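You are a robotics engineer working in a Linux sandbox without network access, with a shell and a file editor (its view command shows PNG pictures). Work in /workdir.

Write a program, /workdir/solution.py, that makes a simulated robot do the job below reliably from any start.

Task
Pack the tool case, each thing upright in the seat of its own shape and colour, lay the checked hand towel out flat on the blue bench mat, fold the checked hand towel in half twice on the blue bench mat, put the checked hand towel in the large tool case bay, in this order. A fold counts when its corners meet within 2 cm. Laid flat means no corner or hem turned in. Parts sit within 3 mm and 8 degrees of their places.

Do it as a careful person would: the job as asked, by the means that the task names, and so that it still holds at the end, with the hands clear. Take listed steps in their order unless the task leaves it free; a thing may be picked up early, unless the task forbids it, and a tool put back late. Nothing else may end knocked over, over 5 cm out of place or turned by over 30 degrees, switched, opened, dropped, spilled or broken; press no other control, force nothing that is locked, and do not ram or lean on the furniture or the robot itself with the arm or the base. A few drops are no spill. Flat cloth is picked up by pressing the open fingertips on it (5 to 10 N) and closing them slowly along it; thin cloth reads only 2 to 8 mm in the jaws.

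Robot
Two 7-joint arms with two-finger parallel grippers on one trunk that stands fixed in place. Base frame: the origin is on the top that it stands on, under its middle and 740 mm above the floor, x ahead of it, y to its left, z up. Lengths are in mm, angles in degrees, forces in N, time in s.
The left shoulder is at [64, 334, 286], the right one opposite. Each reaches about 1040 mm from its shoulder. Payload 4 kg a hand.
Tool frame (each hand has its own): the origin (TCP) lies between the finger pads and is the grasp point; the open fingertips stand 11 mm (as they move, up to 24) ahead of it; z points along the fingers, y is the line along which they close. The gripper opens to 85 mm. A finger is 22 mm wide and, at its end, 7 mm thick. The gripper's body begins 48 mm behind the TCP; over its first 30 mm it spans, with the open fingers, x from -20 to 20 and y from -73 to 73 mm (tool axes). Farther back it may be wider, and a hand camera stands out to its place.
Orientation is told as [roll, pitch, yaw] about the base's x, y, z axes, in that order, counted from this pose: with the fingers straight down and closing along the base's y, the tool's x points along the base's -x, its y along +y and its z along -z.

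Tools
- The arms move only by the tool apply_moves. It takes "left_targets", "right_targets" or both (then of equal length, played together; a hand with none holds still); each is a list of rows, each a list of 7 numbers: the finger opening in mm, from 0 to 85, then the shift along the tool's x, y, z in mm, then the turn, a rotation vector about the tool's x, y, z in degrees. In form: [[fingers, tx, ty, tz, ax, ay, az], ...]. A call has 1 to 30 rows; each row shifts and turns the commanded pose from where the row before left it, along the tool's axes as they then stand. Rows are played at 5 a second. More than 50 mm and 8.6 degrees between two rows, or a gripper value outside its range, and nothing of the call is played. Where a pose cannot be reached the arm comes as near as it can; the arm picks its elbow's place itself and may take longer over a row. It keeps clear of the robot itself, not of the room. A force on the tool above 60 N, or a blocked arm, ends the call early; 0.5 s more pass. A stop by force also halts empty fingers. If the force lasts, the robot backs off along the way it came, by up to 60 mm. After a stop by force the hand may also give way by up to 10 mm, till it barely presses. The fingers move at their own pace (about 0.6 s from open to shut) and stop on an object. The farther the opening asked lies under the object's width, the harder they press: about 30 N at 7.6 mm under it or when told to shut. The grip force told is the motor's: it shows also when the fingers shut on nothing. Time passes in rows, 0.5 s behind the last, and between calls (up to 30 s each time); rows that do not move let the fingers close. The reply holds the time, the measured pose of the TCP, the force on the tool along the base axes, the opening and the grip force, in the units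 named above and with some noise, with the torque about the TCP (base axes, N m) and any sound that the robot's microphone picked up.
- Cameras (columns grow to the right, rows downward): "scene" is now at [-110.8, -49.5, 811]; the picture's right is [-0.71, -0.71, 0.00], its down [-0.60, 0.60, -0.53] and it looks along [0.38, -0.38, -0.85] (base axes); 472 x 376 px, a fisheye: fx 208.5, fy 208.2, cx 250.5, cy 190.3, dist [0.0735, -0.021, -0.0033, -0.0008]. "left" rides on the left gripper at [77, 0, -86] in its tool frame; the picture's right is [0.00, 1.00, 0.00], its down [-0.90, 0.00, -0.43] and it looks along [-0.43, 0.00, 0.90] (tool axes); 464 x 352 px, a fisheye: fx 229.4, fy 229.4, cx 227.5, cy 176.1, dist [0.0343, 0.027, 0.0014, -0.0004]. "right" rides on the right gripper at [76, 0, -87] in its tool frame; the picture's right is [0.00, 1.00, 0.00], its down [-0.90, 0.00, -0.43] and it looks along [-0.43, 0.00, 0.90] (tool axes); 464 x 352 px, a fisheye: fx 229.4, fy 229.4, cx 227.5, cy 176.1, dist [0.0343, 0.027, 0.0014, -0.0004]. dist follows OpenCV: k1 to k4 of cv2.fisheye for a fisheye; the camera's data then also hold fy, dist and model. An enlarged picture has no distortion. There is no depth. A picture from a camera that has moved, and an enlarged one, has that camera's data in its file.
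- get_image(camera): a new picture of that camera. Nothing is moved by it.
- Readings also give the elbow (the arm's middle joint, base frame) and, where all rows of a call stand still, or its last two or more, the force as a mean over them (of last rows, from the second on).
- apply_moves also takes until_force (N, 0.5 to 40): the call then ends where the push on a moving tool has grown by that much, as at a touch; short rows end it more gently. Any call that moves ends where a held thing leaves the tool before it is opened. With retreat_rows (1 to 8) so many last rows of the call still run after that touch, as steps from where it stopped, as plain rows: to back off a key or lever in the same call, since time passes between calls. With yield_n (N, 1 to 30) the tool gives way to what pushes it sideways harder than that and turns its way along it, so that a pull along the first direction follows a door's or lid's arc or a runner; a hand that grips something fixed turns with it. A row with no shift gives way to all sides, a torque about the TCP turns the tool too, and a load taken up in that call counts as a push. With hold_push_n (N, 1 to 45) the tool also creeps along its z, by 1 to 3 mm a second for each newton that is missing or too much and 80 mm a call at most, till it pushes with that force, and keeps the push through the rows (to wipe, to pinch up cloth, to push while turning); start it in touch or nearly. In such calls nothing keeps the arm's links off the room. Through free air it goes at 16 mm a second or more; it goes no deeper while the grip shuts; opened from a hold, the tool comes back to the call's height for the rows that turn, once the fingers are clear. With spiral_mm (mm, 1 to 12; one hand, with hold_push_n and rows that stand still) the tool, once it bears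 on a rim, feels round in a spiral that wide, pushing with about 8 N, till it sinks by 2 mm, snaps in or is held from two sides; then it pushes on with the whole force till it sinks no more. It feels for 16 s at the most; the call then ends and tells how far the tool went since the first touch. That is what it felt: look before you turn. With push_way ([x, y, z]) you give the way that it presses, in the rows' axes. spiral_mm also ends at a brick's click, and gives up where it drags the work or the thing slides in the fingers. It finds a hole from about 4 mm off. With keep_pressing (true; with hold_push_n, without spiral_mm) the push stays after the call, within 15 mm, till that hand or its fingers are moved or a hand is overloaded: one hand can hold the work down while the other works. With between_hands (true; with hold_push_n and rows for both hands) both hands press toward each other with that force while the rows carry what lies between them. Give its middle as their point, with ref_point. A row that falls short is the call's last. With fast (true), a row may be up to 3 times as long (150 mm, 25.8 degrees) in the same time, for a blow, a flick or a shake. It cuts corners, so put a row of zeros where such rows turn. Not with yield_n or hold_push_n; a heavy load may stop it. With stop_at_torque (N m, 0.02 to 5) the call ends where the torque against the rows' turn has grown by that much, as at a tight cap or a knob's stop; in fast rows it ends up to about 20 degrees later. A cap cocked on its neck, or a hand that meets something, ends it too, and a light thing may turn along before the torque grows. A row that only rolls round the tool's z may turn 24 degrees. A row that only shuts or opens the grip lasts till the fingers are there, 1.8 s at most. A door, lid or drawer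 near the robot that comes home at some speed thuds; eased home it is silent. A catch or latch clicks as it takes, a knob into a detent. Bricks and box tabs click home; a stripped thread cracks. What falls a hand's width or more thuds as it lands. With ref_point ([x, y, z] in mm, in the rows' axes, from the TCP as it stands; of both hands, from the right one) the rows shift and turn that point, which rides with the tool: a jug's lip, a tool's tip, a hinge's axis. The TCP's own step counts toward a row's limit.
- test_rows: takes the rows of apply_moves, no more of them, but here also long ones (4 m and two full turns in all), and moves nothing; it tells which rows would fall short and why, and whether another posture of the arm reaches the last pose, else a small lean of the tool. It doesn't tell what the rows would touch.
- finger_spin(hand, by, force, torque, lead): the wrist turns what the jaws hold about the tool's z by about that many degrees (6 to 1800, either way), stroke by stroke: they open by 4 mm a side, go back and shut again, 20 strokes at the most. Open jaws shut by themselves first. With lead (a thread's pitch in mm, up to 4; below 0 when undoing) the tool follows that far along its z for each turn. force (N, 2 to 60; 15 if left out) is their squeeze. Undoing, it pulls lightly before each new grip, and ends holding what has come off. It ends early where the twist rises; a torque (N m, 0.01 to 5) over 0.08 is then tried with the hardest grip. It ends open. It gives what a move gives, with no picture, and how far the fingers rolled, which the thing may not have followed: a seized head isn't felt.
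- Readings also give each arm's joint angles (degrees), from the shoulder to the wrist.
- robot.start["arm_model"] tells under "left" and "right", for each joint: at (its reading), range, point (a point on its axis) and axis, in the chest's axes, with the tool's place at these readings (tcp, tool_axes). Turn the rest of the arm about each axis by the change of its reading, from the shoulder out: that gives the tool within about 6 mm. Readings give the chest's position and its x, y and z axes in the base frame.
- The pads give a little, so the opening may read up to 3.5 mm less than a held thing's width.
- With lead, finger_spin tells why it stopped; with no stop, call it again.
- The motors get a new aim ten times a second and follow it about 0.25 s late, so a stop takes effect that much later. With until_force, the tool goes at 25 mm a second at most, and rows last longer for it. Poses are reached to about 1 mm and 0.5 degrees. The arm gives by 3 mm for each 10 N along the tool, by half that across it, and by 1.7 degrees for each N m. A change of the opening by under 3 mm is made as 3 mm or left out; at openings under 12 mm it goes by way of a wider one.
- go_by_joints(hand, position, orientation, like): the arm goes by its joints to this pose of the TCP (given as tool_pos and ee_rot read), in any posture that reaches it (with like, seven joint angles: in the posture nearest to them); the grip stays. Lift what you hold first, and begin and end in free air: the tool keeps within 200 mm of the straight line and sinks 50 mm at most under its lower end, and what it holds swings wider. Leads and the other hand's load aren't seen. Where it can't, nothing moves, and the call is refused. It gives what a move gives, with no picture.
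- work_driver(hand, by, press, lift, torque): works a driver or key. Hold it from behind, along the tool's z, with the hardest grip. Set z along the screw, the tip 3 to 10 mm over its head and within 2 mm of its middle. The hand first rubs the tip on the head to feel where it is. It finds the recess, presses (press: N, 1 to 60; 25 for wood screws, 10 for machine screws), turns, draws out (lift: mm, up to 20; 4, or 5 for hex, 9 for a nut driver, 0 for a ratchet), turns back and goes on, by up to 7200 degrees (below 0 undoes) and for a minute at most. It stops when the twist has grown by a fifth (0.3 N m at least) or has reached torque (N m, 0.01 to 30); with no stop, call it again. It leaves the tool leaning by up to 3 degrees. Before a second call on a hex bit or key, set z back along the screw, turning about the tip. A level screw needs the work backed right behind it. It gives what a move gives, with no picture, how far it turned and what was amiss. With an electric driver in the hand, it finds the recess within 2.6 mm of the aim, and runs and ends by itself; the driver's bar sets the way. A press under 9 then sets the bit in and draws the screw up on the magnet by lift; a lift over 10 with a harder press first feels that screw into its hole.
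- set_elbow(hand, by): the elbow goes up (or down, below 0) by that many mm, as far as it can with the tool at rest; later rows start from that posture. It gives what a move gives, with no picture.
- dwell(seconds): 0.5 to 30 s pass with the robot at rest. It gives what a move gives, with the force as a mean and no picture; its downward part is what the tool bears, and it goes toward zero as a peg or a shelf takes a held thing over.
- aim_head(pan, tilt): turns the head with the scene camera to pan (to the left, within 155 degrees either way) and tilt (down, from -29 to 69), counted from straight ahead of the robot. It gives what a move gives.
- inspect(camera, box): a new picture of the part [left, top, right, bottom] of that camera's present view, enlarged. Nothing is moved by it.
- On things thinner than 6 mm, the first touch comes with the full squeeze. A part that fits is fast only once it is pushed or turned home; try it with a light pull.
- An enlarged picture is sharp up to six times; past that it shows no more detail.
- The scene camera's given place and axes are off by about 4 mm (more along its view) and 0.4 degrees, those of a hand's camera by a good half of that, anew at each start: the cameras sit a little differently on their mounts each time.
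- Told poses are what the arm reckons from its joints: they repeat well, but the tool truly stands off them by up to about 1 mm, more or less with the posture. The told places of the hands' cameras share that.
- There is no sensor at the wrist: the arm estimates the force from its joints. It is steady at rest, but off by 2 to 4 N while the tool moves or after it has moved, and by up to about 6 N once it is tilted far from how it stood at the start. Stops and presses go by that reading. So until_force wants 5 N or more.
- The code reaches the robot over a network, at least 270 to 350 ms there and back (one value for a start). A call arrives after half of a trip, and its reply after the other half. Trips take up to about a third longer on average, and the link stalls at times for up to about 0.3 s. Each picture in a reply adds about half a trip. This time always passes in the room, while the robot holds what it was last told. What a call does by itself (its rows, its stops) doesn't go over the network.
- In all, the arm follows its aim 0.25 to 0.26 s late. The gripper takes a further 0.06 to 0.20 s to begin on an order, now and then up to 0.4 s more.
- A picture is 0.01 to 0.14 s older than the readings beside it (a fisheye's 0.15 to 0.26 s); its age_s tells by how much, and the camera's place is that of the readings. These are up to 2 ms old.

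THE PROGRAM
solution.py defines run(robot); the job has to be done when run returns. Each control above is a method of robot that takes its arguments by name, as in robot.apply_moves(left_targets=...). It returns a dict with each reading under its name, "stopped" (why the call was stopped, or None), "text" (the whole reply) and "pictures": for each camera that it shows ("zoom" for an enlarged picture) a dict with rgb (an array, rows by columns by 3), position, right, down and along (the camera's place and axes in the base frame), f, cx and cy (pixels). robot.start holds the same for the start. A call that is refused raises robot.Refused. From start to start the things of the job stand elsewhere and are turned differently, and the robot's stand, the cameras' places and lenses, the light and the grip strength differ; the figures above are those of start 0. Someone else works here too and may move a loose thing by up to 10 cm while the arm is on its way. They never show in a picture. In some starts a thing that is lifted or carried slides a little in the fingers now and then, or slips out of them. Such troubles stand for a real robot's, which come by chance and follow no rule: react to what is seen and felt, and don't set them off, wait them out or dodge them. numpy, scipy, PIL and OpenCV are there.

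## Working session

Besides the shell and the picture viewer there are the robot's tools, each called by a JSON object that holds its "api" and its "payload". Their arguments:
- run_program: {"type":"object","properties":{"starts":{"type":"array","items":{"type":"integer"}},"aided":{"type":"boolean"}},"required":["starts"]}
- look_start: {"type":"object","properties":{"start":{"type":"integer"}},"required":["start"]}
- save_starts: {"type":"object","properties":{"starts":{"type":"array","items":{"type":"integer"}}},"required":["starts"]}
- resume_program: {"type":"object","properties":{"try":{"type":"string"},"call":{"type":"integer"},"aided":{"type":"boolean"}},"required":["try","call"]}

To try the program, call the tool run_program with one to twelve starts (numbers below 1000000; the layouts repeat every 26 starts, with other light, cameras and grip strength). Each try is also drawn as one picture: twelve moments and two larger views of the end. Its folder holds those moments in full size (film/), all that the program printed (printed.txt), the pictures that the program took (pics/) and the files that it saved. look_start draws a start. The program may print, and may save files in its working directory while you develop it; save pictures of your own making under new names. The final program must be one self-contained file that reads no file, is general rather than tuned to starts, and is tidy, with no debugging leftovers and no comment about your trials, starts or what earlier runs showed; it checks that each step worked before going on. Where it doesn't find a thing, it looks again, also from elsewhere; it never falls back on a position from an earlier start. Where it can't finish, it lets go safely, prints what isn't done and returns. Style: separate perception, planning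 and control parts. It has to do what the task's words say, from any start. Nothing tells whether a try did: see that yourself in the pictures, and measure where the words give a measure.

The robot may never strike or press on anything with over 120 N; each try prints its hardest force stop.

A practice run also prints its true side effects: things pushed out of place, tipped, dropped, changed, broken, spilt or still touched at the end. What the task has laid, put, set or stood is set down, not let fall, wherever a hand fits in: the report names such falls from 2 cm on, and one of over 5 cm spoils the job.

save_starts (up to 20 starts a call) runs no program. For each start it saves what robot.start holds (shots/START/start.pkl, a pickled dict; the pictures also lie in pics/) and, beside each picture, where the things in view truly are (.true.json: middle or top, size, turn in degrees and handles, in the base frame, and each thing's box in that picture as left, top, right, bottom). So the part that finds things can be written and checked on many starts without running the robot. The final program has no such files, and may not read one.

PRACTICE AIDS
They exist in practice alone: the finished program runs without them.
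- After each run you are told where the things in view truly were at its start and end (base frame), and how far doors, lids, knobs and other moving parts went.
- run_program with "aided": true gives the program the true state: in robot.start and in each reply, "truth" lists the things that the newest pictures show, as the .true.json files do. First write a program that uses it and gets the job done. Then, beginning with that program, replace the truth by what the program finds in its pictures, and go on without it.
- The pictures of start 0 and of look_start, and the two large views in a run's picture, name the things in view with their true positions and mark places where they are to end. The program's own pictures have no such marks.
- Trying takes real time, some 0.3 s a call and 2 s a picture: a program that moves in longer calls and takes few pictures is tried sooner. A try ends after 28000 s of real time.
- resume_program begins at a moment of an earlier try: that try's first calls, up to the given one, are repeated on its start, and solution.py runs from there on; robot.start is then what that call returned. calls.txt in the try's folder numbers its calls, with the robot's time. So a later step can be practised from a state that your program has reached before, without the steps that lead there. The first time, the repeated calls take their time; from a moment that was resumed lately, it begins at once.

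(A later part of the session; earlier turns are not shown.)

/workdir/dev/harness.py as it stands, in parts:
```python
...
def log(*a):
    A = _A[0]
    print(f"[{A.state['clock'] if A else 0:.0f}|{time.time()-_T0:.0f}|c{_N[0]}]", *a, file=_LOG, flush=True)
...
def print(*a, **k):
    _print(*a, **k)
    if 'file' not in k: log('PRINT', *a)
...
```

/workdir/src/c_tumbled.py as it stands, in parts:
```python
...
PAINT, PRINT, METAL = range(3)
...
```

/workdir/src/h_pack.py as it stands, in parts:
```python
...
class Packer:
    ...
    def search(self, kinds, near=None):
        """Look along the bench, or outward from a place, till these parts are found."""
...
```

{"api": "run_program", "payload": {"starts": [0,1,2,3,4,5,6,7,8,9,10,11], "aided": true}}

```text
start 0: the program ran to its end; ended at 3293 s after 2072 calls; force stops 0; side effects: none; picture: runs/117_start0/film.png
truly, at the start (base frame, mm): solder reel middle [179.0, -442.0, 15.0], turned -141.0 degrees; signal finder middle [254.0, -512.0, 17.0], turned 32.0 degrees; flux tin middle [318.0, -644.0, 11.0], turned -67.0 degrees; aerial splitter middle [394.0, -606.0, 14.0], turned -60.0 degrees; fuse carton middle [450.0, -668.0, 12.0], turned -24.0 degrees; tape roll middle [467.0, -747.0, 10.0], turned -41.0 degrees; meter battery middle [501.0, -810.0, 9.0], turned -27.0 degrees; power adaptor middle [587.0, -825.0, 23.0], turned 40.0 degrees; checked hand towel middle [729.0, -229.0, 20.0], its own corners [[720.0, -305.0, 1.0], [607.0, -207.0, 2.0], [681.0, -145.0, 23.0], [842.0, -226.0, 1.0]], 26% lying open; blue bench mat top [332.0, -269.0, 3.0], turned -45.0 degrees; large tool case bay top [552.0, -530.0, 5.0], turned -45.0 degrees
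truly, at the end (base frame, mm): solder reel middle [631.0, -739.0, 20.0], turned -51.0 degrees; signal finder middle [418.0, -353.0, 20.0], turned 15.0 degrees; flux tin middle [665.0, -704.0, 16.0], turned -107.0 degrees; aerial splitter middle [361.0, -295.0, 17.0], turned -15.0 degrees; fuse carton middle [758.0, -619.0, 17.0], turned -44.0 degrees; tape roll middle [704.0, -660.0, 15.0], turned -70.0 degrees; meter battery middle [624.0, -646.0, 14.0], turned -45.0 degrees; power adaptor middle [417.0, -241.0, 26.0], turned -15.0 degrees; checked hand towel middle [729.0, -229.0, 20.0], its own corners [[720.0, -305.0, 1.0], [607.0, -207.0, 2.0], [681.0, -145.0, 23.0], [842.0, -226.0, 1.0]], 26% lying open; blue bench mat top [332.0, -269.0, 3.0], turned -45.0 degrees; large tool case bay top [552.0, -530.0, 5.0], turned -45.0 degrees; tool case middle [605.0, -583.0, 18.0], turned -45.0 degrees
tape roll: it slipped out
flux tin: it slipped out
aerial splitter: it slipped out
signal finder: a move was refused: row 20 steps farther than a row can; nothing moved
power adaptor: it slipped out
aerial splitter: the fingers came down on something
aerial splitter: it is not to be seen
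signal finder: it is not to be seen
power adaptor: it is not to be seen
aerial splitter: it is not to be seen
signal finder: it is not to be seen
power adaptor: it is not to be seen
aerial splitter: it is not to be seen
left ['aerial splitter', 'signal finder', 'power adaptor'] tries [1, 4, 4, 1, 14, 1, 14, 14]

start 1: the program ran to its end; ended at 1616 s after 994 calls; force stops 0; side effects: none; picture: runs/117_start1/film.png
truly, at the start (base frame, mm): solder reel middle [183.0, -431.0, 15.0], turned -160.0 degrees; signal finder middle [272.0, -546.0, 17.0], turned 46.0 degrees; flux tin middle [234.0, -493.0, 11.0], turned 138.0 degrees; aerial splitter middle [393.0, -630.0, 14.0], turned 12.0 degrees; fuse carton middle [331.0, -584.0, 12.0], turned 70.0 degrees; tape roll middle [453.0, -687.0, 10.0], turned -71.0 degrees; meter battery middle [506.0, -786.0, 9.0], turned 42.0 degrees; power adaptor middle [582.0, -822.0, 23.0], turned 143.0 degrees; checked hand towel middle [736.0, -272.0, 18.0], its own corners [[732.0, -341.0, 1.0], [607.0, -272.0, 2.0], [673.0, -214.0, 22.0], [891.0, -256.0, 25.0]], 31% lying open; blue bench mat top [332.0, -269.0, 3.0], turned -45.0 degrees; large tool case bay top [552.0, -530.0, 5.0], turned -45.0 degrees; tool case middle [605.0, -583.0, 18.0], turned -45.0 degrees
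truly, at the end (base frame, mm): solder reel middle [630.0, -739.0, 20.0], turned 96.0 degrees; signal finder middle [704.0, -574.0, 22.0], turned 135.0 degrees; flux tin middle [663.0, -704.0, 16.0], turned 74.0 degrees; aerial splitter middle [659.0, -615.0, 19.0], turned -45.0 degrees; fuse carton middle [756.0, -619.0, 17.0], turned -45.0 degrees; tape roll middle [705.0, -660.0, 15.0], turned -110.0 degrees; meter battery middle [624.0, -646.0, 14.0], turned 135.0 degrees; power adaptor middle [589.0, -684.0, 28.0], turned 135.0 degrees; checked hand towel middle [736.0, -272.0, 18.0], its own corners [[732.0, -341.0, 1.0], [607.0, -272.0, 2.0], [673.0, -214.0, 22.0], [891.0, -256.0, 25.0]], 31% lying open; blue bench mat top [332.0, -269.0, 3.0], turned -45.0 degrees; large tool case bay top [552.0, -530.0, 5.0], turned -45.0 degrees; tool case middle [605.0, -583.0, 18.0], turned -45.0 degrees
meter battery: the fingers did not close on it as they should
tape roll: it slipped out
flux tin: it slipped out
fuse carton: it slipped out
meter battery: it slipped out
left [] tries [6, 4, 5, 12, 1, 1, 1, 1]

start 2: the program ran to its end; ended at 9356 s after 5929 calls; force stops 0; side effects: kit flux on the floor; picture: runs/117_start2/film.png
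truly, at the start (base frame, mm): solder reel middle [227.0, -470.0, 15.0], turned -146.0 degrees; signal finder middle [272.0, -550.0, 17.0], turned 72.0 degrees; flux tin middle [182.0, -400.0, 11.0], turned -103.0 degrees; aerial splitter middle [335.0, -629.0, 14.0], turned -76.0 degrees; fuse carton middle [445.0, -650.0, 12.0], turned -127.0 degrees; tape roll middle [431.0, -732.0, 10.0], turned -99.0 degrees; meter battery middle [526.0, -777.0, 9.0], turned -133.0 degrees; power adaptor middle [566.0, -833.0, 23.0], turned -47.0 degrees; checked hand towel middle [669.0, -272.0, 19.0], its own corners [[649.0, -323.0, 1.0], [561.0, -227.0, 2.0], [594.0, -211.0, 1.0], [771.0, -286.0, 1.0]], 21% lying open; blue bench mat top [332.0, -269.0, 3.0], turned -45.0 degrees; large tool case bay top [552.0, -530.0, 5.0], turned -45.0 degrees
truly, at the end (base frame, mm): solder reel middle [630.0, -739.0, 20.0], turned -174.0 degrees; signal finder middle [474.0, -297.0, 20.0], turned 134.0 degrees; flux tin middle [-145.0, -1046.0, -721.0], turned -179.0 degrees; aerial splitter middle [359.0, -297.0, 17.0], turned -45.0 degrees; fuse carton middle [757.0, -619.0, 17.0], turned -45.0 degrees; tape roll middle [704.0, -660.0, 15.0], turned -85.0 degrees; meter battery middle [624.0, -648.0, 14.0], turned -45.0 degrees; power adaptor middle [588.0, -684.0, 28.0], turned -45.0 degrees; checked hand towel middle [669.0, -272.0, 19.0], its own corners [[649.0, -323.0, 1.0], [561.0, -227.0, 2.0], [594.0, -211.0, 1.0], [771.0, -286.0, 1.0]], 21% lying open; blue bench mat top [332.0, -269.0, 3.0], turned -45.0 degrees; large tool case bay top [552.0, -530.0, 5.0], turned -45.0 degrees; tool case middle [605.0, -584.0, 18.0], turned -45.0 degrees
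tape roll: it slipped out
flux tin: it slipped out
flux tin: it is not to be seen
flux tin: the fingers came down on something
flux tin: the fingers did not close on it as they should
flux tin: a move was stopped: stopped in row 2 (right hand): the held thing left the tool; the commanded pose is now the measured one
fuse carton: it slipped out
aerial splitter: it slipped out
solder reel: it slipped out
solder reel: it is not to be seen
solder reel: it is not to be seen
solder reel: it is not to be seen
solder reel: it is not to be seen
solder reel: it is not to be seen
solder reel: it is not to be seen
flux tin: it is not to be seen
solder reel: it is not to be seen
signal finder: it slipped out
flux tin: it is not to be seen
flux tin: the fingers did not close on it as they should
flux tin: the fingers did not close on it as they should
flux tin: a move was stopped: stopped in row 3 (right hand): the held thing left the tool; the commanded pose is now the measured one
flux tin: the fingers did not close on it as they should
left ['flux tin', 'aerial splitter', 'signal finder'] tries [1, 4, 14, 5, 14, 12, 14, 1]

start 3: the program ran to its end; ended at 5307 s after 3476 calls; force stops 0; side effects: none; picture: runs/117_start3/film.png
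truly, at the start (base frame, mm): solder reel middle [172.0, -413.0, 15.0], turned -13.0 degrees; signal finder middle [259.0, -521.0, 17.0], turned 127.0 degrees; flux tin middle [306.0, -597.0, 11.0], turned 53.0 degrees; aerial splitter middle [379.0, -615.0, 14.0], turned -105.0 degrees; fuse carton middle [410.0, -684.0, 12.0], turned -62.0 degrees; tape roll middle [449.0, -745.0, 10.0], turned -56.0 degrees; meter battery middle [540.0, -761.0, 9.0], turned 41.0 degrees; power adaptor middle [590.0, -827.0, 23.0], turned 50.0 degrees; checked hand towel middle [703.0, -238.0, 23.0], its own corners [[706.0, -314.0, 1.0], [574.0, -245.0, 2.0], [639.0, -192.0, 8.0], [803.0, -220.0, 1.0]], 23% lying open; blue bench mat top [332.0, -269.0, 3.0], turned -45.0 degrees; large tool case bay top [552.0, -530.0, 5.0], turned -45.0 degrees; tool case middle [605.0, -583.0, 18.0], turned -45.0 degrees
truly, at the end (base frame, mm): solder reel middle [417.0, -354.0, 18.0], turned -84.0 degrees; signal finder middle [359.0, -300.0, 20.0], turned 134.0 degrees; flux tin middle [664.0, -705.0, 16.0], turned 98.0 degrees; aerial splitter middle [478.0, -300.0, 17.0], turned -46.0 degrees; fuse carton middle [422.0, -239.0, 15.0], turned -73.0 degrees; tape roll middle [705.0, -660.0, 15.0], turned -56.0 degrees; meter battery middle [623.0, -645.0, 14.0], turned -45.0 degrees; power adaptor middle [418.0, -240.0, 50.0], turned 104.0 degrees; checked hand towel middle [703.0, -238.0, 23.0], its own corners [[706.0, -314.0, 1.0], [574.0, -245.0, 2.0], [639.0, -192.0, 8.0], [803.0, -220.0, 1.0]], 23% lying open; blue bench mat top [332.0, -269.0, 3.0], turned -45.0 degrees; large tool case bay top [551.0, -530.0, 5.0], turned -45.0 degrees; tool case middle [604.0, -583.0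, 18.0], turned -45.0 degrees
flux tin: it slipped out
fuse carton: it slipped out
aerial splitter: it slipped out
signal finder: a move was refused: row 17 steps farther than a row can; nothing moved
solder reel: it slipped out
power adaptor: it doesn't sit in its seat
power adaptor: a move was stopped: stopped in row 4 (right hand): the held thing left the tool; the commanded pose is now the measured one
aerial splitter: it is not to be seen
fuse carton: it is not to be seen
fuse carton: it is not to be seen
fuse carton: it is not to be seen
fuse carton: it is not to be seen
fuse carton: it is not to be seen
fuse carton: it is not to be seen
fuse carton: it is not to be seen
fuse carton: it is not to be seen
fuse carton: it is not to be seen
fuse carton: it is not to be seen
fuse carton: it is not to be seen
aerial splitter: a move was stopped: stopped in row 6 (right hand): the held thing left the tool; the commanded pose is now the measured one
signal finder: a move was stopped: stopped in row 4 (right hand): the held thing left the tool; the commanded pose is now the measured one
left ['fuse carton', 'aerial splitter', 'solder reel', 'signal finder', 'power adaptor'] tries [1, 1, 4, 14, 14, 14, 14, 14]

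start 4: the program ran to its end; ended at 2805 s after 1703 calls; force stops 0; side effects: none; picture: runs/117_start4/film.png
truly, at the start (base frame, mm): solder reel middle [238.0, -555.0, 15.0], turned 25.0 degrees; signal finder middle [226.0, -458.0, 17.0], turned 139.0 degrees; flux tin middle [379.0, -594.0, 11.0], turned 162.0 degrees; aerial splitter middle [161.0, -483.0, 14.0], turned 138.0 degrees; fuse carton middle [413.0, -667.0, 12.0], turned 30.0 degrees; tape roll middle [446.0, -738.0, 10.0], turned -50.0 degrees; meter battery middle [519.0, -757.0, 9.0], turned 53.0 degrees; power adaptor middle [572.0, -847.0, 23.0], turned 123.0 degrees; checked hand towel middle [736.0, -211.0, 25.0], its own corners [[736.0, -271.0, 1.0], [607.0, -192.0, 2.0], [699.0, -164.0, 23.0], [861.0, -225.0, 52.0]], 21% lying open; blue bench mat top [332.0, -269.0, 3.0], turned -45.0 degrees; large tool case bay top [552.0, -530.0, 5.0], turned -45.0 degrees
truly, at the end (base frame, mm): solder reel middle [474.0, -297.0, 18.0], turned 41.0 degrees; signal finder middle [360.0, -297.0, 20.0], turned -14.0 degrees; flux tin middle [664.0, -705.0, 16.0], turned 161.0 degrees; aerial splitter middle [660.0, -614.0, 19.0], turned -45.0 degrees; fuse carton middle [757.0, -620.0, 17.0], turned -44.0 degrees; tape roll middle [705.0, -660.0, 15.0], turned -51.0 degrees; meter battery middle [416.0, -353.0, 12.0], turned -135.0 degrees; power adaptor middle [589.0, -684.0, 28.0], turned 135.0 degrees; checked hand towel middle [736.0, -211.0, 25.0], its own corners [[736.0, -271.0, 1.0], [607.0, -192.0, 2.0], [699.0, -164.0, 23.0], [861.0, -225.0, 52.0]], 21% lying open; blue bench mat top [332.0, -269.0, 3.0], turned -45.0 degrees; large tool case bay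 top [552.0, -530.0, 5.0], turned -45.0 degrees; tool case middle [605.0, -583.0, 18.0], turned -45.0 degrees
meter battery: it slipped out
meter battery: it is not to be seen
solder reel: it slipped out
aerial splitter: it slipped out
signal finder: a move was refused: row 2 steps farther than a row can; nothing moved
left ['meter battery', 'solder reel', 'signal finder'] tries [14, 1, 1, 1, 9, 14, 14, 1]

start 5: the program ran to its end; ended at 6482 s after 3910 calls; force stops 0; side effects: none; picture: runs/117_start5/film.png
truly, at the start (base frame, mm): solder reel middle [184.0, -495.0, 15.0], turned 69.0 degrees; signal finder middle [256.0, -540.0, 17.0], turned 43.0 degrees; flux tin middle [287.0, -605.0, 11.0], turned -20.0 degrees; aerial splitter middle [351.0, -658.0, 14.0], turned 45.0 degrees; fuse carton middle [383.0, -687.0, 12.0], turned 138.0 degrees; tape roll middle [455.0, -695.0, 10.0], turned -132.0 degrees; meter battery middle [491.0, -750.0, 9.0], turned 70.0 degrees; power adaptor middle [558.0, -808.0, 23.0], turned 44.0 degrees; checked hand towel middle [696.0, -190.0, 22.0], its own corners [[689.0, -255.0, 1.0], [564.0, -183.0, 2.0], [660.0, -127.0, 1.0], [811.0, -204.0, 1.0]], 27% lying open; blue bench mat top [332.0, -269.0, 3.0], turned -45.0 degrees; large tool case bay top [552.0, -530.0, 5.0], turned -45.0 degrees
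truly, at the end (base frame, mm): solder reel middle [634.0, -734.0, 24.0], turned -34.0 degrees; signal finder middle [475.0, -297.0, 20.0], turned 45.0 degrees; flux tin middle [595.0, -691.0, 16.0], turned -71.0 degrees; aerial splitter middle [659.0, -615.0, 19.0], turned 135.0 degrees; fuse carton middle [756.0, -619.0, 17.0], turned 135.0 degrees; tape roll middle [705.0, -660.0, 14.0], turned -134.0 degrees; meter battery middle [624.0, -646.0, 14.0], turned 134.0 degrees; power adaptor middle [362.0, -296.0, 26.0], turned -46.0 degrees; checked hand towel middle [696.0, -190.0, 22.0], its own corners [[689.0, -255.0, 1.0], [564.0, -183.0, 2.0], [660.0, -127.0, 1.0], [811.0, -204.0, 1.0]], 27% lying open; blue bench mat top [332.0, -269.0, 3.0], turned -45.0 degrees; large tool case bay top [552.0, -530.0, 5.0], turned -45.0 degrees; tool case middle [605.0, -583.0, 18.0], turned -45.0 degrees
tape roll: it slipped out
flux tin: it slipped out
flux tin: it is not to be seen
flux tin: it is not to be seen
flux tin: it is not to be seen
flux tin: it is not to be seen
flux tin: it is not to be seen
flux tin: it is not to be seen
aerial splitter: it slipped out
flux tin: it is not to be seen
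signal finder: a move was refused: row 20 steps farther than a row can; nothing moved
flux tin: it is not to be seen
power adaptor: it didn't go into its seat
flux tin: the fingers did not close on it as they should
flux tin: the fingers did not close on it as they should
flux tin: the fingers did not close on it as they should
flux tin: the fingers did not close on it as they should
left ['flux tin', 'signal finder', 'power adaptor'] tries [1, 5, 14, 1, 5, 1, 14, 14]

start 6: the program ran to its end; ended at 4678 s after 3042 calls; force stops 0; side effects: none; picture: runs/117_start6/film.png
truly, at the start (base frame, mm): solder reel middle [230.0, -521.0, 15.0], turned -146.0 degrees; signal finder middle [157.0, -435.0, 17.0], turned 116.0 degrees; flux tin middle [323.0, -541.0, 11.0], turned -148.0 degrees; aerial splitter middle [346.0, -647.0, 14.0], turned -172.0 degrees; fuse carton middle [433.0, -668.0, 12.0], turned -70.0 degrees; tape roll middle [268.0, -584.0, 10.0], turned 142.0 degrees; meter battery middle [470.0, -744.0, 9.0], turned 11.0 degrees; power adaptor middle [559.0, -823.0, 23.0], turned -30.0 degrees; checked hand towel middle [657.0, -214.0, 22.0], its own corners [[667.0, -289.0, 1.0], [530.0, -219.0, 2.0], [620.0, -153.0, 10.0], [711.0, -300.0, 17.0]], 25% lying open; blue bench mat top [332.0, -269.0, 3.0], turned -45.0 degrees; large tool case bay top [552.0, -530.0, 5.0], turned -45.0 degrees; tool case middle [605.0, -583.0, 18.0], turned -45.0 degrees
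truly, at the end (base frame, mm): solder reel middle [636.0, -745.0, 20.0], turned 174.0 degrees; signal finder middle [711.0, -581.0, 22.0], turned 135.0 degrees; flux tin middle [504.0, -582.0, 16.0], turned 45.0 degrees; aerial splitter middle [665.0, -621.0, 19.0], turned 135.0 degrees; fuse carton middle [763.0, -626.0, 17.0], turned 135.0 degrees; tape roll middle [711.0, -668.0, 15.0], turned 135.0 degrees; meter battery middle [629.0, -651.0, 14.0], turned -45.0 degrees; power adaptor middle [595.0, -690.0, 28.0], turned -45.0 degrees; checked hand towel middle [657.0, -214.0, 22.0], its own corners [[667.0, -289.0, 1.0], [530.0, -219.0, 2.0], [620.0, -153.0, 10.0], [711.0, -300.0, 17.0]], 25% lying open; blue bench mat top [332.0, -269.0, 3.0], turned -45.0 degrees; large tool case bay top [558.0, -536.0, 5.0], turned -45.0 degrees; phone charger middle [-35.0, -191.0, 24.0], turned -30.0 degrees
flux tin: it slipped out
flux tin: the fingers did not close on it as they should
flux tin: the fingers did not close on it as they should
flux tin: the fingers did not close on it as they should
flux tin: the fingers did not close on it as they should
flux tin: the fingers did not close on it as they should
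flux tin: the fingers did not close on it as they should
fuse carton: it slipped out
solder reel: it slipped out
flux tin: the fingers did not close on it as they should
signal finder: a move was refused: row 15 steps farther than a row can; nothing moved
flux tin: the fingers did not close on it as they should
flux tin: the fingers did not close on it as they should
flux tin: the fingers did not close on it as they should
flux tin: the fingers did not close on it as they should
meter battery: it is not to be seen
meter battery: it is not to be seen
meter battery: it is not to be seen
meter battery: it is not to be seen
meter battery: it is not to be seen
meter battery: it is not to be seen
meter battery: it is not to be seen
meter battery: it is not to be seen
meter battery: it is not to be seen
meter battery: it is not to be seen
meter battery: it is not to be seen
meter battery: it is not to be seen
meter battery: it is not to be seen
left ['meter battery', 'flux tin'] tries [14, 3, 14, 6, 1, 5, 13, 2]

start 7: the program ran to its end; ended at 5114 s after 3106 calls; force stops 1, the hardest at 65 N; side effects: none; picture: runs/117_start7/film.png
truly, at the start (base frame, mm): solder reel middle [269.0, -480.0, 15.0], turned -136.0 degrees; signal finder middle [169.0, -443.0, 17.0], turned 62.0 degrees; flux tin middle [335.0, -571.0, 11.0], turned 112.0 degrees; aerial splitter middle [393.0, -614.0, 14.0], turned 162.0 degrees; fuse carton middle [249.0, -544.0, 12.0], turned 48.0 degrees; tape roll middle [420.0, -700.0, 10.0], turned -11.0 degrees; meter battery middle [503.0, -800.0, 9.0], turned 165.0 degrees; power adaptor middle [588.0, -827.0, 23.0], turned 51.0 degrees; checked hand towel middle [713.0, -225.0, 22.0], its own corners [[693.0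, -289.0, 1.0], [576.0, -203.0, 2.0], [685.0, -142.0, 8.0], [827.0, -214.0, 1.0]], 27% lying open; blue bench mat top [332.0, -269.0, 3.0], turned -45.0 degrees; large tool case bay top [552.0, -530.0, 5.0], turned -45.0 degrees; tool case middle [605.0, -583.0, 18.0], turned -45.0 degrees
truly, at the end (base frame, mm): solder reel middle [361.0, -296.0, 18.0], turned -99.0 degrees; signal finder middle [704.0, -576.0, 22.0], turned -45.0 degrees; flux tin middle [665.0, -706.0, 16.0], turned 78.0 degrees; aerial splitter middle [659.0, -615.0, 19.0], turned 135.0 degrees; fuse carton middle [474.0, -297.0, 15.0], turned 45.0 degrees; tape roll middle [706.0, -661.0, 15.0], turned -51.0 degrees; meter battery middle [624.0, -646.0, 14.0], turned -45.0 degrees; power adaptor middle [417.0, -353.0, 26.0], turned 15.0 degrees; checked hand towel middle [713.0, -225.0, 22.0], its own corners [[693.0, -289.0, 1.0], [576.0, -203.0, 2.0], [685.0, -142.0, 8.0], [827.0, -214.0, 1.0]], 27% lying open; blue bench mat top [332.0, -269.0, 3.0], turned -45.0 degrees; large tool case bay top [552.0, -530.0, 5.0], turned -45.0 degrees; tool case middle [605.0, -583.0, 18.0], turned -45.0 degrees
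meter battery: it slipped out
tape roll: it slipped out
flux tin: it slipped out
fuse carton: the fingers did not close on it as they should
aerial splitter: it slipped out
solder reel: it slipped out
power adaptor: it slipped out
power adaptor: a move was stopped: stopped in row 17 (right hand): the force on the tool passed its limit at 65 N (the readings are from after the stop); the commanded pose is now the measured one
fuse carton: it is not to be seen
solder reel: it is not to be seen
fuse carton: it is not to be seen
solder reel: it is not to be seen
aerial splitter: the fingers came down on something
fuse carton: it is not to be seen
left ['fuse carton', 'solder reel', 'power adaptor'] tries [4, 4, 8, 14, 13, 14, 1, 14]

start 8: the program ran to its end; ended at 1405 s after 816 calls; force stops 0; side effects: none; picture: runs/117_start8/film.png
truly, at the start (base frame, mm): solder reel middle [190.0, -445.0, 15.0], turned 143.0 degrees; signal finder middle [274.0, -539.0, 17.0], turned 69.0 degrees; flux tin middle [335.0, -586.0, 11.0], turned -45.0 degrees; aerial splitter middle [362.0, -642.0, 14.0], turned 67.0 degrees; fuse carton middle [428.0, -658.0, 12.0], turned -45.0 degrees; tape roll middle [467.0, -718.0, 10.0], turned -152.0 degrees; meter battery middle [534.0, -756.0, 9.0], turned 83.0 degrees; power adaptor middle [570.0, -815.0, 23.0], turned 37.0 degrees; checked hand towel middle [683.0, -213.0, 17.0], its own corners [[677.0, -291.0, 1.0], [551.0, -204.0, 2.0], [622.0, -146.0, 10.0], [797.0, -165.0, -3.0]], 30% lying open; blue bench mat top [332.0, -269.0, 3.0], turned -45.0 degrees; large tool case bay top [552.0, -530.0, 5.0], turned -45.0 degrees; tool case middle [605.0, -583.0, 18.0], turned -45.0 degrees
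truly, at the end (base frame, mm): solder reel middle [630.0, -739.0, 20.0], turned -143.0 degrees; signal finder middle [704.0, -574.0, 22.0], turned 135.0 degrees; flux tin middle [664.0, -705.0, 16.0], turned 4.0 degrees; aerial splitter middle [659.0, -615.0, 19.0], turned 135.0 degrees; fuse carton middle [758.0, -619.0, 17.0], turned -45.0 degrees; tape roll middle [704.0, -660.0, 15.0], turned -146.0 degrees; meter battery middle [623.0, -646.0, 14.0], turned -45.0 degrees; power adaptor middle [589.0, -684.0, 28.0], turned -45.0 degrees; checked hand towel middle [683.0, -213.0, 17.0], its own corners [[677.0, -291.0, 1.0], [551.0, -204.0, 2.0], [622.0, -146.0, 10.0], [797.0, -165.0, -3.0]], 30% lying open; blue bench mat top [332.0, -269.0, 3.0], turned -45.0 degrees; large tool case bay top [552.0, -530.0, 5.0], turned -45.0 degrees; tool case middle [605.0, -583.0, 18.0], turned -45.0 degrees
meter battery: it slipped out
tape roll: it slipped out
flux tin: it slipped out
power adaptor: it slipped out
left [] tries [4, 4, 4, 1, 1, 1, 1, 11]

start 9: the program ran to its end; ended at 8197 s after 4907 calls; force stops 0; side effects: none; picture: runs/117_start9/film.png
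truly, at the start (base frame, mm): solder reel middle [288.0, -554.0, 15.0], turned 153.0 degrees; signal finder middle [223.0, -499.0, 17.0], turned 45.0 degrees; flux tin middle [353.0, -568.0, 11.0], turned -50.0 degrees; aerial splitter middle [374.0, -643.0, 14.0], turned 58.0 degrees; fuse carton middle [423.0, -674.0, 12.0], turned -42.0 degrees; tape roll middle [443.0, -748.0, 10.0], turned -129.0 degrees; meter battery middle [543.0, -766.0, 9.0], turned -58.0 degrees; power adaptor middle [571.0, -840.0, 23.0], turned 57.0 degrees; checked hand towel middle [658.0, -225.0, 24.0], its own corners [[665.0, -280.0, 1.0], [540.0, -219.0, 2.0], [615.0, -164.0, 42.0], [785.0, -229.0, 1.0]], 21% lying open; blue bench mat top [332.0, -269.0, 3.0], turned -45.0 degrees; large tool case bay top [552.0, -530.0, 5.0], turned -45.0 degrees; tool case middle [605.0, -583.0, 18.0], turned -45.0 degrees
truly, at the end (base frame, mm): solder reel middle [481.0, -295.0, 18.0], turned 175.0 degrees; signal finder middle [416.0, -240.0, 20.0], turned -46.0 degrees; flux tin middle [536.0, -607.0, 16.0], turned -45.0 degrees; aerial splitter middle [416.0, -355.0, 17.0], turned 15.0 degrees; fuse carton middle [475.0, -297.0, 45.0], turned -45.0 degrees; tape roll middle [698.0, -693.0, 15.0], turned -140.0 degrees; meter battery middle [617.0, -671.0, 14.0], turned 130.0 degrees; power adaptor middle [359.0, -298.0, 26.0], turned 135.0 degrees; checked hand towel middle [658.0, -225.0, 24.0], its own corners [[665.0, -280.0, 1.0], [540.0, -219.0, 2.0], [615.0, -164.0, 42.0], [785.0, -229.0, 1.0]], 21% lying open; blue bench mat top [332.0, -269.0, 3.0], turned -45.0 degrees; large tool case bay top [555.0, -549.0, 5.0], turned -50.0 degrees; tool case middle [603.0, -606.0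, 18.0], turned -50.0 degrees; phone charger middle [-35.0, -191.0, 24.0], turned -30.0 degrees; lamp starter middle [-7.0, -78.0, 17.0], turned -45.0 degrees
meter battery: it slipped out
meter battery: it slipped out
flux tin: it slipped out
flux tin: the fingers did not close on it as they should
flux tin: the fingers did not close on it as they should
flux tin: the fingers did not close on it as they should
flux tin: the fingers did not close on it as they should
fuse carton: it slipped out
aerial splitter: the fingers did not close on it as they should
aerial splitter: a move was stopped: stopped in row 5 (right hand): the held thing left the tool; the commanded pose is now the measured one
solder reel: it didn't go into its seat
flux tin: the fingers did not close on it as they should
flux tin: the fingers did not close on it as they should
flux tin: the fingers did not close on it as they should
flux tin: the fingers did not close on it as they should
aerial splitter: it slipped out
signal finder: a move was stopped: stopped in row 4 (right hand): the held thing left the tool; the commanded pose is now the measured one
solder reel: it is not to be seen
solder reel: it is not to be seen
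solder reel: it is not to be seen
solder reel: it is not to be seen
power adaptor: a move was stopped: stopped in row 6 (right hand): the held thing left the tool; the commanded pose is now the measured one
solder reel: it is not to be seen
solder reel: it is not to be seen
solder reel: it is not to be seen
solder reel: it is not to be seen
signal finder: a move was stopped: stopped in row 6 (right hand): the held thing left the tool; the commanded pose is now the measured one
solder reel: it is not to be seen
solder reel: it is not to be seen
left ['flux tin', 'fuse carton', 'aerial splitter', 'solder reel', 'signal finder', 'power adaptor'] tries [4, 1, 14, 14, 14, 14, 14, 14]

start 10: the program ran to its end; ended at 655 s after 420 calls; force stops 0; side effects: none; picture: runs/117_start10/film.png
truly, at the start (base frame, mm): solder reel middle [204.0, -430.0, 15.0], turned 37.0 degrees; signal finder middle [255.0, -528.0, 17.0], turned 34.0 degrees; flux tin middle [347.0, -566.0, 11.0], turned -24.0 degrees; aerial splitter middle [331.0, -660.0, 14.0], turned -132.0 degrees; fuse carton middle [392.0, -722.0, 12.0], turned 119.0 degrees; tape roll middle [486.0, -718.0, 10.0], turned 55.0 degrees; meter battery middle [437.0, -632.0, 9.0], turned 139.0 degrees; power adaptor middle [558.0, -804.0, 23.0], turned 163.0 degrees; checked hand towel middle [674.0, -198.0, 19.0], its own corners [[642.0, -291.0, 3.0], [530.0, -177.0, 2.0], [631.0, -108.0, 1.0], [776.0, -199.0, 3.0]], 30% lying open; blue bench mat top [332.0, -269.0, 3.0], turned -45.0 degrees; large tool case bay top [552.0, -530.0, 5.0], turned -45.0 degrees
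truly, at the end (base frame, mm): solder reel middle [630.0, -739.0, 20.0], turned 132.0 degrees; signal finder middle [705.0, -576.0, 22.0], turned -45.0 degrees; flux tin middle [665.0, -704.0, 16.0], turned -24.0 degrees; aerial splitter middle [660.0, -614.0, 19.0], turned -45.0 degrees; fuse carton middle [757.0, -620.0, 17.0], turned 135.0 degrees; tape roll middle [705.0, -661.0, 15.0], turned 55.0 degrees; meter battery middle [624.0, -648.0, 14.0], turned 135.0 degrees; power adaptor middle [588.0, -685.0, 28.0], turned 135.0 degrees; checked hand towel middle [674.0, -198.0, 19.0], its own corners [[642.0, -291.0, 3.0], [530.0, -177.0, 2.0], [631.0, -108.0, 1.0], [776.0, -199.0, 3.0]], 30% lying open; blue bench mat top [332.0, -269.0, 3.0], turned -45.0 degrees; large tool case bay top [552.0, -530.0, 5.0], turned -45.0 degrees; tool case middle [605.0, -583.0, 18.0], turned -45.0 degrees
fuse carton: it slipped out
aerial splitter: it slipped out
solder reel: it slipped out
left [] tries [1, 1, 1, 4, 4, 4, 1, 1]

start 11: the program ran to its end; ended at 7665 s after 4709 calls; force stops 2, the hardest at 65 N; side effects: none; picture: runs/117_start11/film.png
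truly, at the start (base frame, mm): solder reel middle [158.0, -398.0, 15.0], turned -87.0 degrees; signal finder middle [244.0, -496.0, 17.0], turned -146.0 degrees; flux tin middle [294.0, -593.0, 11.0], turned 87.0 degrees; aerial splitter middle [350.0, -663.0, 14.0], turned 175.0 degrees; fuse carton middle [446.0, -667.0, 12.0], turned -23.0 degrees; tape roll middle [405.0, -725.0, 10.0], turned 139.0 degrees; meter battery middle [503.0, -777.0, 9.0], turned 119.0 degrees; power adaptor middle [574.0, -813.0, 23.0], turned 135.0 degrees; checked hand towel middle [736.0, -216.0, 22.0], its own corners [[737.0, -274.0, 1.0], [608.0, -202.0, 2.0], [688.0, -162.0, 14.0], [854.0, -257.0, 23.0]], 22% lying open; blue bench mat top [332.0, -269.0, 3.0], turned -45.0 degrees; large tool case bay top [552.0, -530.0, 5.0], turned -45.0 degrees
truly, at the end (base frame, mm): solder reel middle [449.0, -392.0, 17.0], turned 12.0 degrees; signal finder middle [361.0, -297.0, 20.0], turned -165.0 degrees; flux tin middle [487.0, -272.0, 29.0], turned -30.0 degrees; aerial splitter middle [443.0, -242.0, 29.0], turned 100.0 degrees; fuse carton middle [677.0, -337.0, 12.0], turned -88.0 degrees; tape roll middle [222.0, -27.0, 11.0], turned 155.0 degrees; meter battery middle [418.0, -354.0, 12.0], turned 135.0 degrees; power adaptor middle [408.0, -184.0, 30.0], turned -146.0 degrees; checked hand towel middle [754.0, -208.0, 16.0], its own corners [[771.0, -240.0, 1.0], [667.0, -226.0, 2.0], [689.0, -147.0, 8.0], [839.0, -254.0, 12.0]], 19% lying open; blue bench mat top [332.0, -269.0, 3.0], turned -45.0 degrees; large tool case bay top [494.0, -166.0, 14.0], turned -37.0 degrees; tool case middle [553.0, -211.0, 32.0], turned -37.0 degrees; phone charger middle [-35.0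, -191.0, 24.0], turned -30.0 degrees
carton: the fingers came down on something
fuse carton: the fingers came down on something
fuse carton: the fingers came down on something
aerial splitter: the case is not to be seen
fuse carton: it is not to be seen
aerial splitter: the fingers came down on something
signal finder: a move was refused: row 23 steps farther than a row can; nothing moved
solder reel: the case is not to be seen
power adaptor: the case is not to be seen
power adaptor: the fingers came down on something
power adaptor: the fingers did not close on it as they should
power adaptor: the fingers did not close on it as they should
flux tin: the fingers came down on something
fuse carton: it is not to be seen
solder reel: the case is not to be seen
tape roll: it is not to be seen
tape roll: it is not to be seen
tape roll: it is not to be seen
tape roll: it is not to be seen
tape roll: it is not to be seen
tape roll: it is not to be seen
tape roll: it is not to be seen
flux tin: the fingers came down on something
fuse carton: it is not to be seen
solder reel: the case is not to be seen
tape roll: it is not to be seen
flux tin: the fingers came down on something
fuse carton: it is not to be seen
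aerial splitter: the fingers came down on something
solder reel: the fingers came down on something
power adaptor: a move was stopped: stopped in row 16 (right hand): the force on the tool passed its limit at 62 N (the readings are from after the stop); the commanded pose is now the measured one
tape roll: it is not to be seen
flux tin: the fingers came down on something
fuse carton: it is not to be seen
aerial splitter: the fingers came down on something
solder reel: the fingers came down on something
power adaptor: the fingers did not close on it as they should
meter battery: the case is not to be seen
tape roll: it is not to be seen
flux tin: the fingers came down on something
fuse carton: it is not to be seen
aerial splitter: the fingers came down on something
solder reel: the fingers did not close on it as they should
power adaptor: the fingers came down on something
tape roll: it is not to be seen
flux tin: the fingers came down on something
fuse carton: it is not to be seen
aerial splitter: the fingers came down on something
solder reel: the fingers came down on something
power adaptor: the fingers came down on something
left ['meter battery', 'tape roll', 'flux tin', 'fuse carton', 'aerial splitter', 'solder reel', 'signal finder', 'power adaptor'] tries [14, 14, 14, 14, 14, 14, 14, 14]
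```

```bash
cd /workdir && cat > dev/rs.py <<'E'
import sys,re
run,s=sys.argv[1:3]; n=int(sys.argv[3]) if len(sys.argv)>3 else 60; pat=sys.argv[4] if len(sys.argv)>4 else ''
o=[]
for l in open(f'/workdir/runs/{run}_start{s}/log.txt'):
    if re.search(r'DROPPED|RIGHT|SHOVE|PRINT|  locate|  plan|end, cpu',l) and re.search(pat,l):
        l=re.sub(r'\s+',' ',l.strip()); l=re.sub(r'^\[\d+\|\d+\|','[',l); l=re.sub(r'(\d)\.\d?(?=[ \]])',r'\1',l).replace('[ ','[').replace(' ]',']'); o.append(l[:170])
print('\n'.join(o[:n]))
E
python3 dev/rs.py 117 0 42 'splitter|finder|adaptor'; tail -qn1 runs/117_start*/log.txt
```

```text
[c226] plan aerial splitter grip [707 -152 31 164 -0 0 37] -> [899 29 36 179 -0 0 20] cost 0.9/1 seated True
[c233] DROPPED aerial splitter [813 -1 19 16 0]
[c233] PRINT aerial splitter: it slipped out
[c262] locate aerial splitter mid [814 -1 15] tilt 5 s1.49 TRUE [813 -1 19 16 0]
[c263] RIGHT aerial splitter pick [814 -0 31 196 1 -4 44] w 30 put [464 43 28 210 -0 -0 20] after tilt 0 cost 1.3
[c301] locate aerial splitter mid [465 43 13] tilt 7 s1.68 TRUE [464 43 17 30 0]
[c302] RIGHT aerial splitter pick [464 44 30 210 3 -5 44] w 30 put [464 42 28 210 0 0 20] after tilt 0 cost 1.3
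[c338] locate aerial splitter mid [465 42 13] tilt 6 s1.68 TRUE [465 43 17 29 0]
[c339] RIGHT aerial splitter pick [464 44 30 210 3 -5 44] w 30 put [464 42 28 210 0 0 20] after tilt 0 cost 1.3
[c373] locate aerial splitter mid [464 42 13] tilt 7 s1.67 TRUE [464 43 17 30 0]
[c374] RIGHT aerial splitter pick [463 43 30 210 3 -6 44] w 30 put [464 42 28 210 0 0 20] after tilt 0 cost 1.3
[c408] locate aerial splitter mid [465 41 13] tilt 7 s1.68 TRUE [464 42 17 29 0]
[c409] RIGHT aerial splitter pick [464 43 30 210 3 -5 44] w 30 put [464 42 28 210 0 0 20] after tilt 0 cost 1.3
[c444] locate aerial splitter mid [466 42 13] tilt 7 s1.68 TRUE [465 43 17 29 0]
[c445] RIGHT aerial splitter pick [465 44 30 209 3 -6 44] w 30 put [464 42 28 210 0 0 20] after tilt 0 cost 1.3
[c497] locate aerial splitter mid [465 42 14] tilt 7 s1.68 TRUE [464 42 17 29 0]
[c498] RIGHT aerial splitter pick [464 43 30 209 3 -5 44] w 30 put [464 42 28 210 0 0 20] after tilt 0 cost 1.3
[c507] plan signal finder grip [541 -184 31 256 -0 -0 66] -> [904 87 36 179 -0 0 42] cost 0.3/0 seated True
[c514] PRINT signal finder: a move was refused: row 20 steps farther than a row can; nothing moved
[c544] locate signal finder mid [542 -184 14] tilt 1 s1.87 TRUE [541 -184 17 76 0]
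[c545] RIGHT signal finder pick [542 -184 34 256 -0 0 66] w 52 put [545 122 37 240 -0 -0 42] after tilt 0 cost 2.0
[c581] locate signal finder mid [546 123 18] tilt 2 s1.88 TRUE [546 123 20 60 0]
[c582] RIGHT signal finder pick [545 124 38 241 1 -0 66] w 52 put [544 122 37 240 0 0 42] after tilt 0 cost 1.8
[c618] locate signal finder mid [545 122 17] tilt 1 s1.90 TRUE [545 122 20 58 0]
[c619] RIGHT signal finder pick [545 122 30 239 -0 0 66] w 52 put [544 122 29 240 0 0 42] after tilt 0 cost 1.8
[c655] locate signal finder mid [544 122 17] tilt 1 s1.91 TRUE [545 122 20 59 0]
[c656] RIGHT signal finder pick [544 122 38 240 1 -0 66] w 52 put [544 122 37 240 0 0 42] after tilt 0 cost 1.8
[c691] locate signal finder mid [545 123 18] tilt 2 s1.91 TRUE [545 123 20 59 0]
[c692] RIGHT signal finder pick [544 123 38 240 2 -1 66] w 52 put [544 122 37 240 -0 -0 42] after tilt 0 cost 1.8
[c727] locate signal finder mid [544 121 17] tilt 2 s1.91 TRUE [544 121 20 59 0]
[c728] RIGHT signal finder pick [544 121 30 241 -1 0 66] w 52 put [544 122 29 240 0 0 42] after tilt 0 cost 1.8
[c764] locate signal finder mid [545 123 17] tilt 2 s1.88 TRUE [545 123 20 59 0]
[c765] RIGHT signal finder pick [545 123 38 239 1 -0 66] w 52 put [544 122 37 240 0 0 42] after tilt 0 cost 1.8
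[c774] plan power adaptor grip [997 -174 35 265 0 10 54] -> [897 -71 40 179 10 -0 30] cost 2.0/2 seated True
[c781] DROPPED power adaptor [831 -75 44 -0 36]
[c781] PRINT power adaptor: it slipped out
[c810] locate power adaptor mid [835 -75 37] tilt 36 s1.32 TRUE [830 -75 43 -0 35]
[c811] RIGHT power adaptor pick [827 -75 62 180 18 -0 54] w 40 put [471 47 42 210 -15 -9 30] after tilt 0 cost 2.5
[c847] locate power adaptor mid [463 42 47] tilt 2 s1.17 TRUE [462 41 54 29 0]
[c848] RIGHT power adaptor pick [463 42 73 210 -0 0 54] w 40 put [465 43 44 210 -1 -0 30] after tilt 0 cost 1.9
[c884] locate power adaptor mid [464 44 46] tilt 2 s1.15 TRUE [464 43 54 29 0]
[c885] RIGHT power adaptor pick [464 43 72 209 -1 2 54] w 40 put [464 43 44 210 -0 -0 30] after tilt 0 cost 1.9
[3292|2902|c2072] end, cpu 250.896980513
[1615|1377|c994] end, cpu 93.780646828
[654|592|c420] end, cpu 35.084332281
[7665|7173|c4709] end, cpu 556.808877969
[9356|8523|c5929] end, cpu 713.296897467
[5307|4858|c3476] end, cpu 367.211950644
[2804|2373|c1703] end, cpu 175.997747479
[6481|5847|c3910] end, cpu 484.754644152
[4677|4238|c3042] end, cpu 325.012231099
[5113|4579|c3106] end, cpu 349.912511978
[1404|1220|c816] end, cpu 97.576277186
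[8196|7473|c4907] end, cpu 552.566286718
```

```bash
cd /workdir && python3 dev/rs.py 117 0 24; echo; python3 dev/rs.py 117 1 40 'carton' | cut -c1-130
```

```text
[c42] plan meter battery grip [927 -222 32 197 -0 -0 40] -> [897 -18 37 179 -0 0 16] cost 0.0/0 seated True
[c59] plan tape roll grip [856 -201 31 180 10 -0 64] -> [963 26 36 180 10 -0 40] cost 0.1/0 seated True
[c66] DROPPED tape roll [866 -166 10 -1 0]
[c66] PRINT tape roll: it slipped out
[c93] locate tape roll mid [867 -166 11] tilt 1 s1.54 TRUE [866 -166 10 -1 0]
[c94] RIGHT tape roll pick [866 -166 28 219 0 -0 64] w 50 put [544 42 29 210 -0 -0 40] after tilt 0 cost 1.4
[c129] locate tape roll mid [545 42 14] tilt 1 s1.42 TRUE [545 42 13 -11 0]
[c131] plan flux tin grip [677 -233 35 180 10 -0 52] -> [965 -32 40 180 10 -0 28] cost 0.1/0 seated True
[c139] DROPPED flux tin [955 -34 25 -21 0]
[c139] PRINT flux tin: it slipped out
[c167] locate flux tin mid [955 -33 24] tilt 2 s1.69 TRUE [955 -34 25 -21 0]
[c168] RIGHT flux tin pick [955 -34 39 191 -0 1 52] w 38 put [464 122 28 210 1 0 28] after tilt 0 cost 1.7
[c205] locate flux tin mid [464 122 14] tilt 0 s2.22 TRUE [465 121 14 -3 0]
[c207] plan fuse carton grip [787 -157 34 201 9 3 53] -> [971 93 39 179 10 -0 36] cost 1.3/2 seated True
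[c226] plan aerial splitter grip [707 -152 31 164 -0 0 37] -> [899 29 36 179 -0 0 20] cost 0.9/1 seated True
[c233] DROPPED aerial splitter [813 -1 19 16 0]
[c233] PRINT aerial splitter: it slipped out
[c262] locate aerial splitter mid [814 -1 15] tilt 5 s1.49 TRUE [813 -1 19 16 0]
[c263] RIGHT aerial splitter pick [814 -0 31 196 1 -4 44] w 30 put [464 43 28 210 -0 -0 20] after tilt 0 cost 1.3
[c301] locate aerial splitter mid [465 43 13] tilt 7 s1.68 TRUE [464 43 17 30 0]
[c302] RIGHT aerial splitter pick [464 44 30 210 3 -5 44] w 30 put [464 42 28 210 0 0 20] after tilt 0 cost 1.3
[c338] locate aerial splitter mid [465 42 13] tilt 6 s1.68 TRUE [465 43 17 29 0]
[c339] RIGHT aerial splitter pick [464 44 30 210 3 -5 44] w 30 put [464 42 28 210 0 0 20] after tilt 0 cost 1.3
[c373] locate aerial splitter mid [464 42 13] tilt 7 s1.67 TRUE [464 43 17 30 0]

[c343] plan fuse carton grip [645 -184 34 295 -4 9 53] -> [971 92 39 179 10 -0 36] cost 1.6/2 seated True
[c350] DROPPED fuse carton [758 -66 17 155 0]
[c350] PRINT fuse carton: it slipped out
[c412] locate fuse carton mid [758 -66 17] tilt 1 s2.00 TRUE [758 -66 17 155 0]
[c413] RIGHT fuse carton pick [758 -66 38 245 0 -0 60] w 46 put [546 122 36 240 -0 -0 36] after tilt 0 cost 1.7
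[c450] locate fuse carton mid [547 122 15] tilt 1 s1.70 TRUE [547 122 15 149 0]
[c451] RIGHT fuse carton pick [547 122 36 240 -0 0 60] w 46 put [546 122 36 240 -0 -1 36] after tilt 0 cost 1.6
[c487] locate fuse carton mid [545 121 15] tilt 1 s1.70 TRUE [545 120 15 149 0]
[c488] RIGHT fuse carton pick [545 121 36 240 0 -0 60] w 46 put [546 122 36 240 -0 -0 36] after tilt 0 cost 1.6
[c524] locate fuse carton mid [544 121 15] tilt 1 s1.68 TRUE [545 120 15 149 0]
[c525] RIGHT fuse carton pick [544 121 32 240 0 -0 60] w 46 put [546 122 32 240 -0 -0 36] after tilt 0 cost 1.6
[c560] locate fuse carton mid [544 120 15] tilt 1 s1.71 TRUE [545 120 15 149 0]
[c561] RIGHT fuse carton pick [544 120 32 240 -0 0 60] w 46 put [546 122 32 240 -0 -1 36] after tilt 0 cost 1.6
[c598] locate fuse carton mid [545 122 15] tilt 1 s1.68 TRUE [545 122 15 149 0]
[c599] RIGHT fuse carton pick [545 122 28 239 -0 0 60] w 46 put [546 122 28 240 -0 -0 36] after tilt 0 cost 1.6
[c653] locate fuse carton mid [545 121 15] tilt 0 s1.69 TRUE [546 121 15 149 0]
[c654] RIGHT fuse carton pick [545 121 28 240 -0 0 60] w 46 put [546 122 28 240 -0 -0 36] after tilt 0 cost 1.6
[c743] locate fuse carton mid [546 122 15] tilt 1 s1.70 TRUE [546 123 15 150 0]
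[c744] RIGHT fuse carton pick [546 122 36 240 -0 0 60] w 46 put [546 122 36 240 -0 -0 36] after tilt 0 cost 1.6
[c892] locate fuse carton mid [545 121 15] tilt 1 s1.71 TRUE [545 121 15 149 0]
[c893] RIGHT fuse carton pick [545 121 28 240 -0 0 60] w 46 put [466 122 28 240 -0 -0 36] after tilt 0 cost 1.5
[c950] locate fuse carton mid [465 122 15] tilt 1 s1.72 TRUE [465 122 15 149 0]
[c968] plan fuse carton grip [464 120 37 239 5 8 60] -> [971 91 39 179 10 -0 36] cost 0.4/1 seated True
```

```bash
cd /workdir && python3 dev/rs.py 117 11 14 | cut -c1-150; echo; python3 dev/rs.py 117 6 9 'tin' | cut -c1-150; echo; python3 dev/rs.py 117 2 14 'tin' | cut -c1-150; echo;  python3 dev/rs.py 117 9 8 'tin' | cut -c1-150; echo; python3 dev/rs.py 117 5 4 'tin' | cut -c1-150
```

```text
[c43] plan meter battery grip [905 -196 32 164 -0 0 40] -> [898 -17 37 179 -0 0 16] cost 0.0/0 seated True
[c50] DROPPED meter battery [885 -23 24 181 91]
[c50] PRINT meter battery: it slipped out
[c78] locate meter battery mid [885 -23 23] tilt 89 s0.92 TRUE [885 -23 24 181 91]
[c79] RIGHT meter battery pick [885 -23 40 181 0 -0 31] w 17 put [543 40 32 240 7 12 7] after tilt 90 cost 12.1
[c187] PRINT meter battery: it is not to be seen
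[c291] PRINT meter battery: it is not to be seen
[c367] locate meter battery mid [545 43 16] tilt 90 s0.73 TRUE [545 43 16 -120 90]
[c368] RIGHT meter battery pick [560 35 33 151 -39 21 60] w 46 put [531 53 28 150 39 -22 36] after tilt 0 cost 4.7
[c403] locate meter battery mid [546 44 11] tilt 0 s0.97 TRUE [546 43 12 -120 0]
[c405] plan tape roll grip [796 -228 31 195 9 2 64] -> [963 28 36 195 9 2 40] cost 0.2/0 seated True
[c413] DROPPED tape roll [880 -60 24 152 0]
[c413] PRINT tape roll: it slipped out
[c442] locate tape roll mid [880 -60 23] tilt 1 s1.46 TRUE [880 -60 24 152 0]

[c81] plan flux tin grip [609 -155 35 180 10 -0 52] -> [965 -29 40 180 10 -0 28] cost 0.1/0 seated True
[c89] DROPPED flux tin [761 -57 16 90 180]
[c89] PRINT flux tin: it slipped out
[c209] locate flux tin mid [967 26 18] tilt 172 s0.76 TRUE [761 -57 16 90 180]
[c210] RIGHT flux tin pick [965 25 48 121 3 2 46] w 38 put [548 41 44 120 -3 6 28] after tilt 180 cost 26.5
[c216] PRINT flux tin: the fingers did not close on it as they should
[c263] locate flux tin mid [966 35 20] tilt 166 s0.75 TRUE [761 -57 16 90 180]
[c264] RIGHT flux tin pick [962 35 50 93 7 0 46] w 38 put [543 50 43 120 6 -10 28] after tilt 180 cost 26.3
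[c270] PRINT flux tin: the fingers did not close on it as they should

[c133] plan flux tin grip [417 -145 35 240 -16 -27 52] -> [962 -17 40 330 27 -16 28] cost 1.2/2 seated True
[c140] DROPPED flux tin [989 -242 -630 16 60]
[c140] PRINT flux tin: it slipped out
[c541] PRINT flux tin: it is not to be seen
[c955] locate flux tin mid [586 -206 19] tilt 170 s0.41 TRUE [643 -837 -721 -133 90]
[c955] SHOVE flux tin
[c1066] locate flux tin mid [556 -226 21] tilt 164 s0.43 TRUE [643 -837 -721 -133 90]
[c1067] RIGHT flux tin pick [553 -225 36 220 -8 -17 46] w 38 put [461 123 28 240 -2 -3 28] after tilt 180 cost 25.4
[c1070] PRINT flux tin: the fingers came down on something
[c1200] locate flux tin mid [556 -225 20] tilt 170 s0.41 TRUE [643 -837 -721 -133 90]
[c1201] RIGHT flux tin pick [543 -246 29 231 25 48 46] w 38 put [470 124 47 150 -27 15 28] after tilt 90 cost 18.8
[c1209] PRINT flux tin: the fingers did not close on it as they should
[c1264] locate flux tin mid [564 -206 20] tilt 166 s0.45 TRUE [643 -837 -721 -133 90]
[c1264] SHOVE flux tin

[c134] plan flux tin grip [649 -148 35 180 10 -0 52] -> [965 -22 40 180 10 -0 28] cost 0.1/0 seated True
[c141] DROPPED flux tin [799 -30 16 5 180]
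[c141] PRINT flux tin: it slipped out
[c212] locate flux tin mid [967 41 19] tilt 170 s0.75 TRUE [799 -30 16 5 180]
[c213] RIGHT flux tin pick [964 41 49 92 4 0 46] w 38 put [460 129 43 150 7 -4 28] after tilt 180 cost 27.1
[c221] PRINT flux tin: the fingers did not close on it as they should
[c293] locate flux tin mid [962 32 19] tilt 170 s0.77 TRUE [799 -30 16 5 180]
[c294] RIGHT flux tin pick [957 15 40 244 17 51 46] w 38 put [447 136 43 330 23 -13 28] after tilt 90 cost 20.8

[c173] plan flux tin grip [628 -224 35 180 10 -0 52] -> [965 -28 40 180 10 -0 28] cost 0.1/0 seated True
[c180] DROPPED flux tin [909 -66 16 -25 180]
[c180] PRINT flux tin: it slipped out
[c519] PRINT flux tin: it is not to be seen
```

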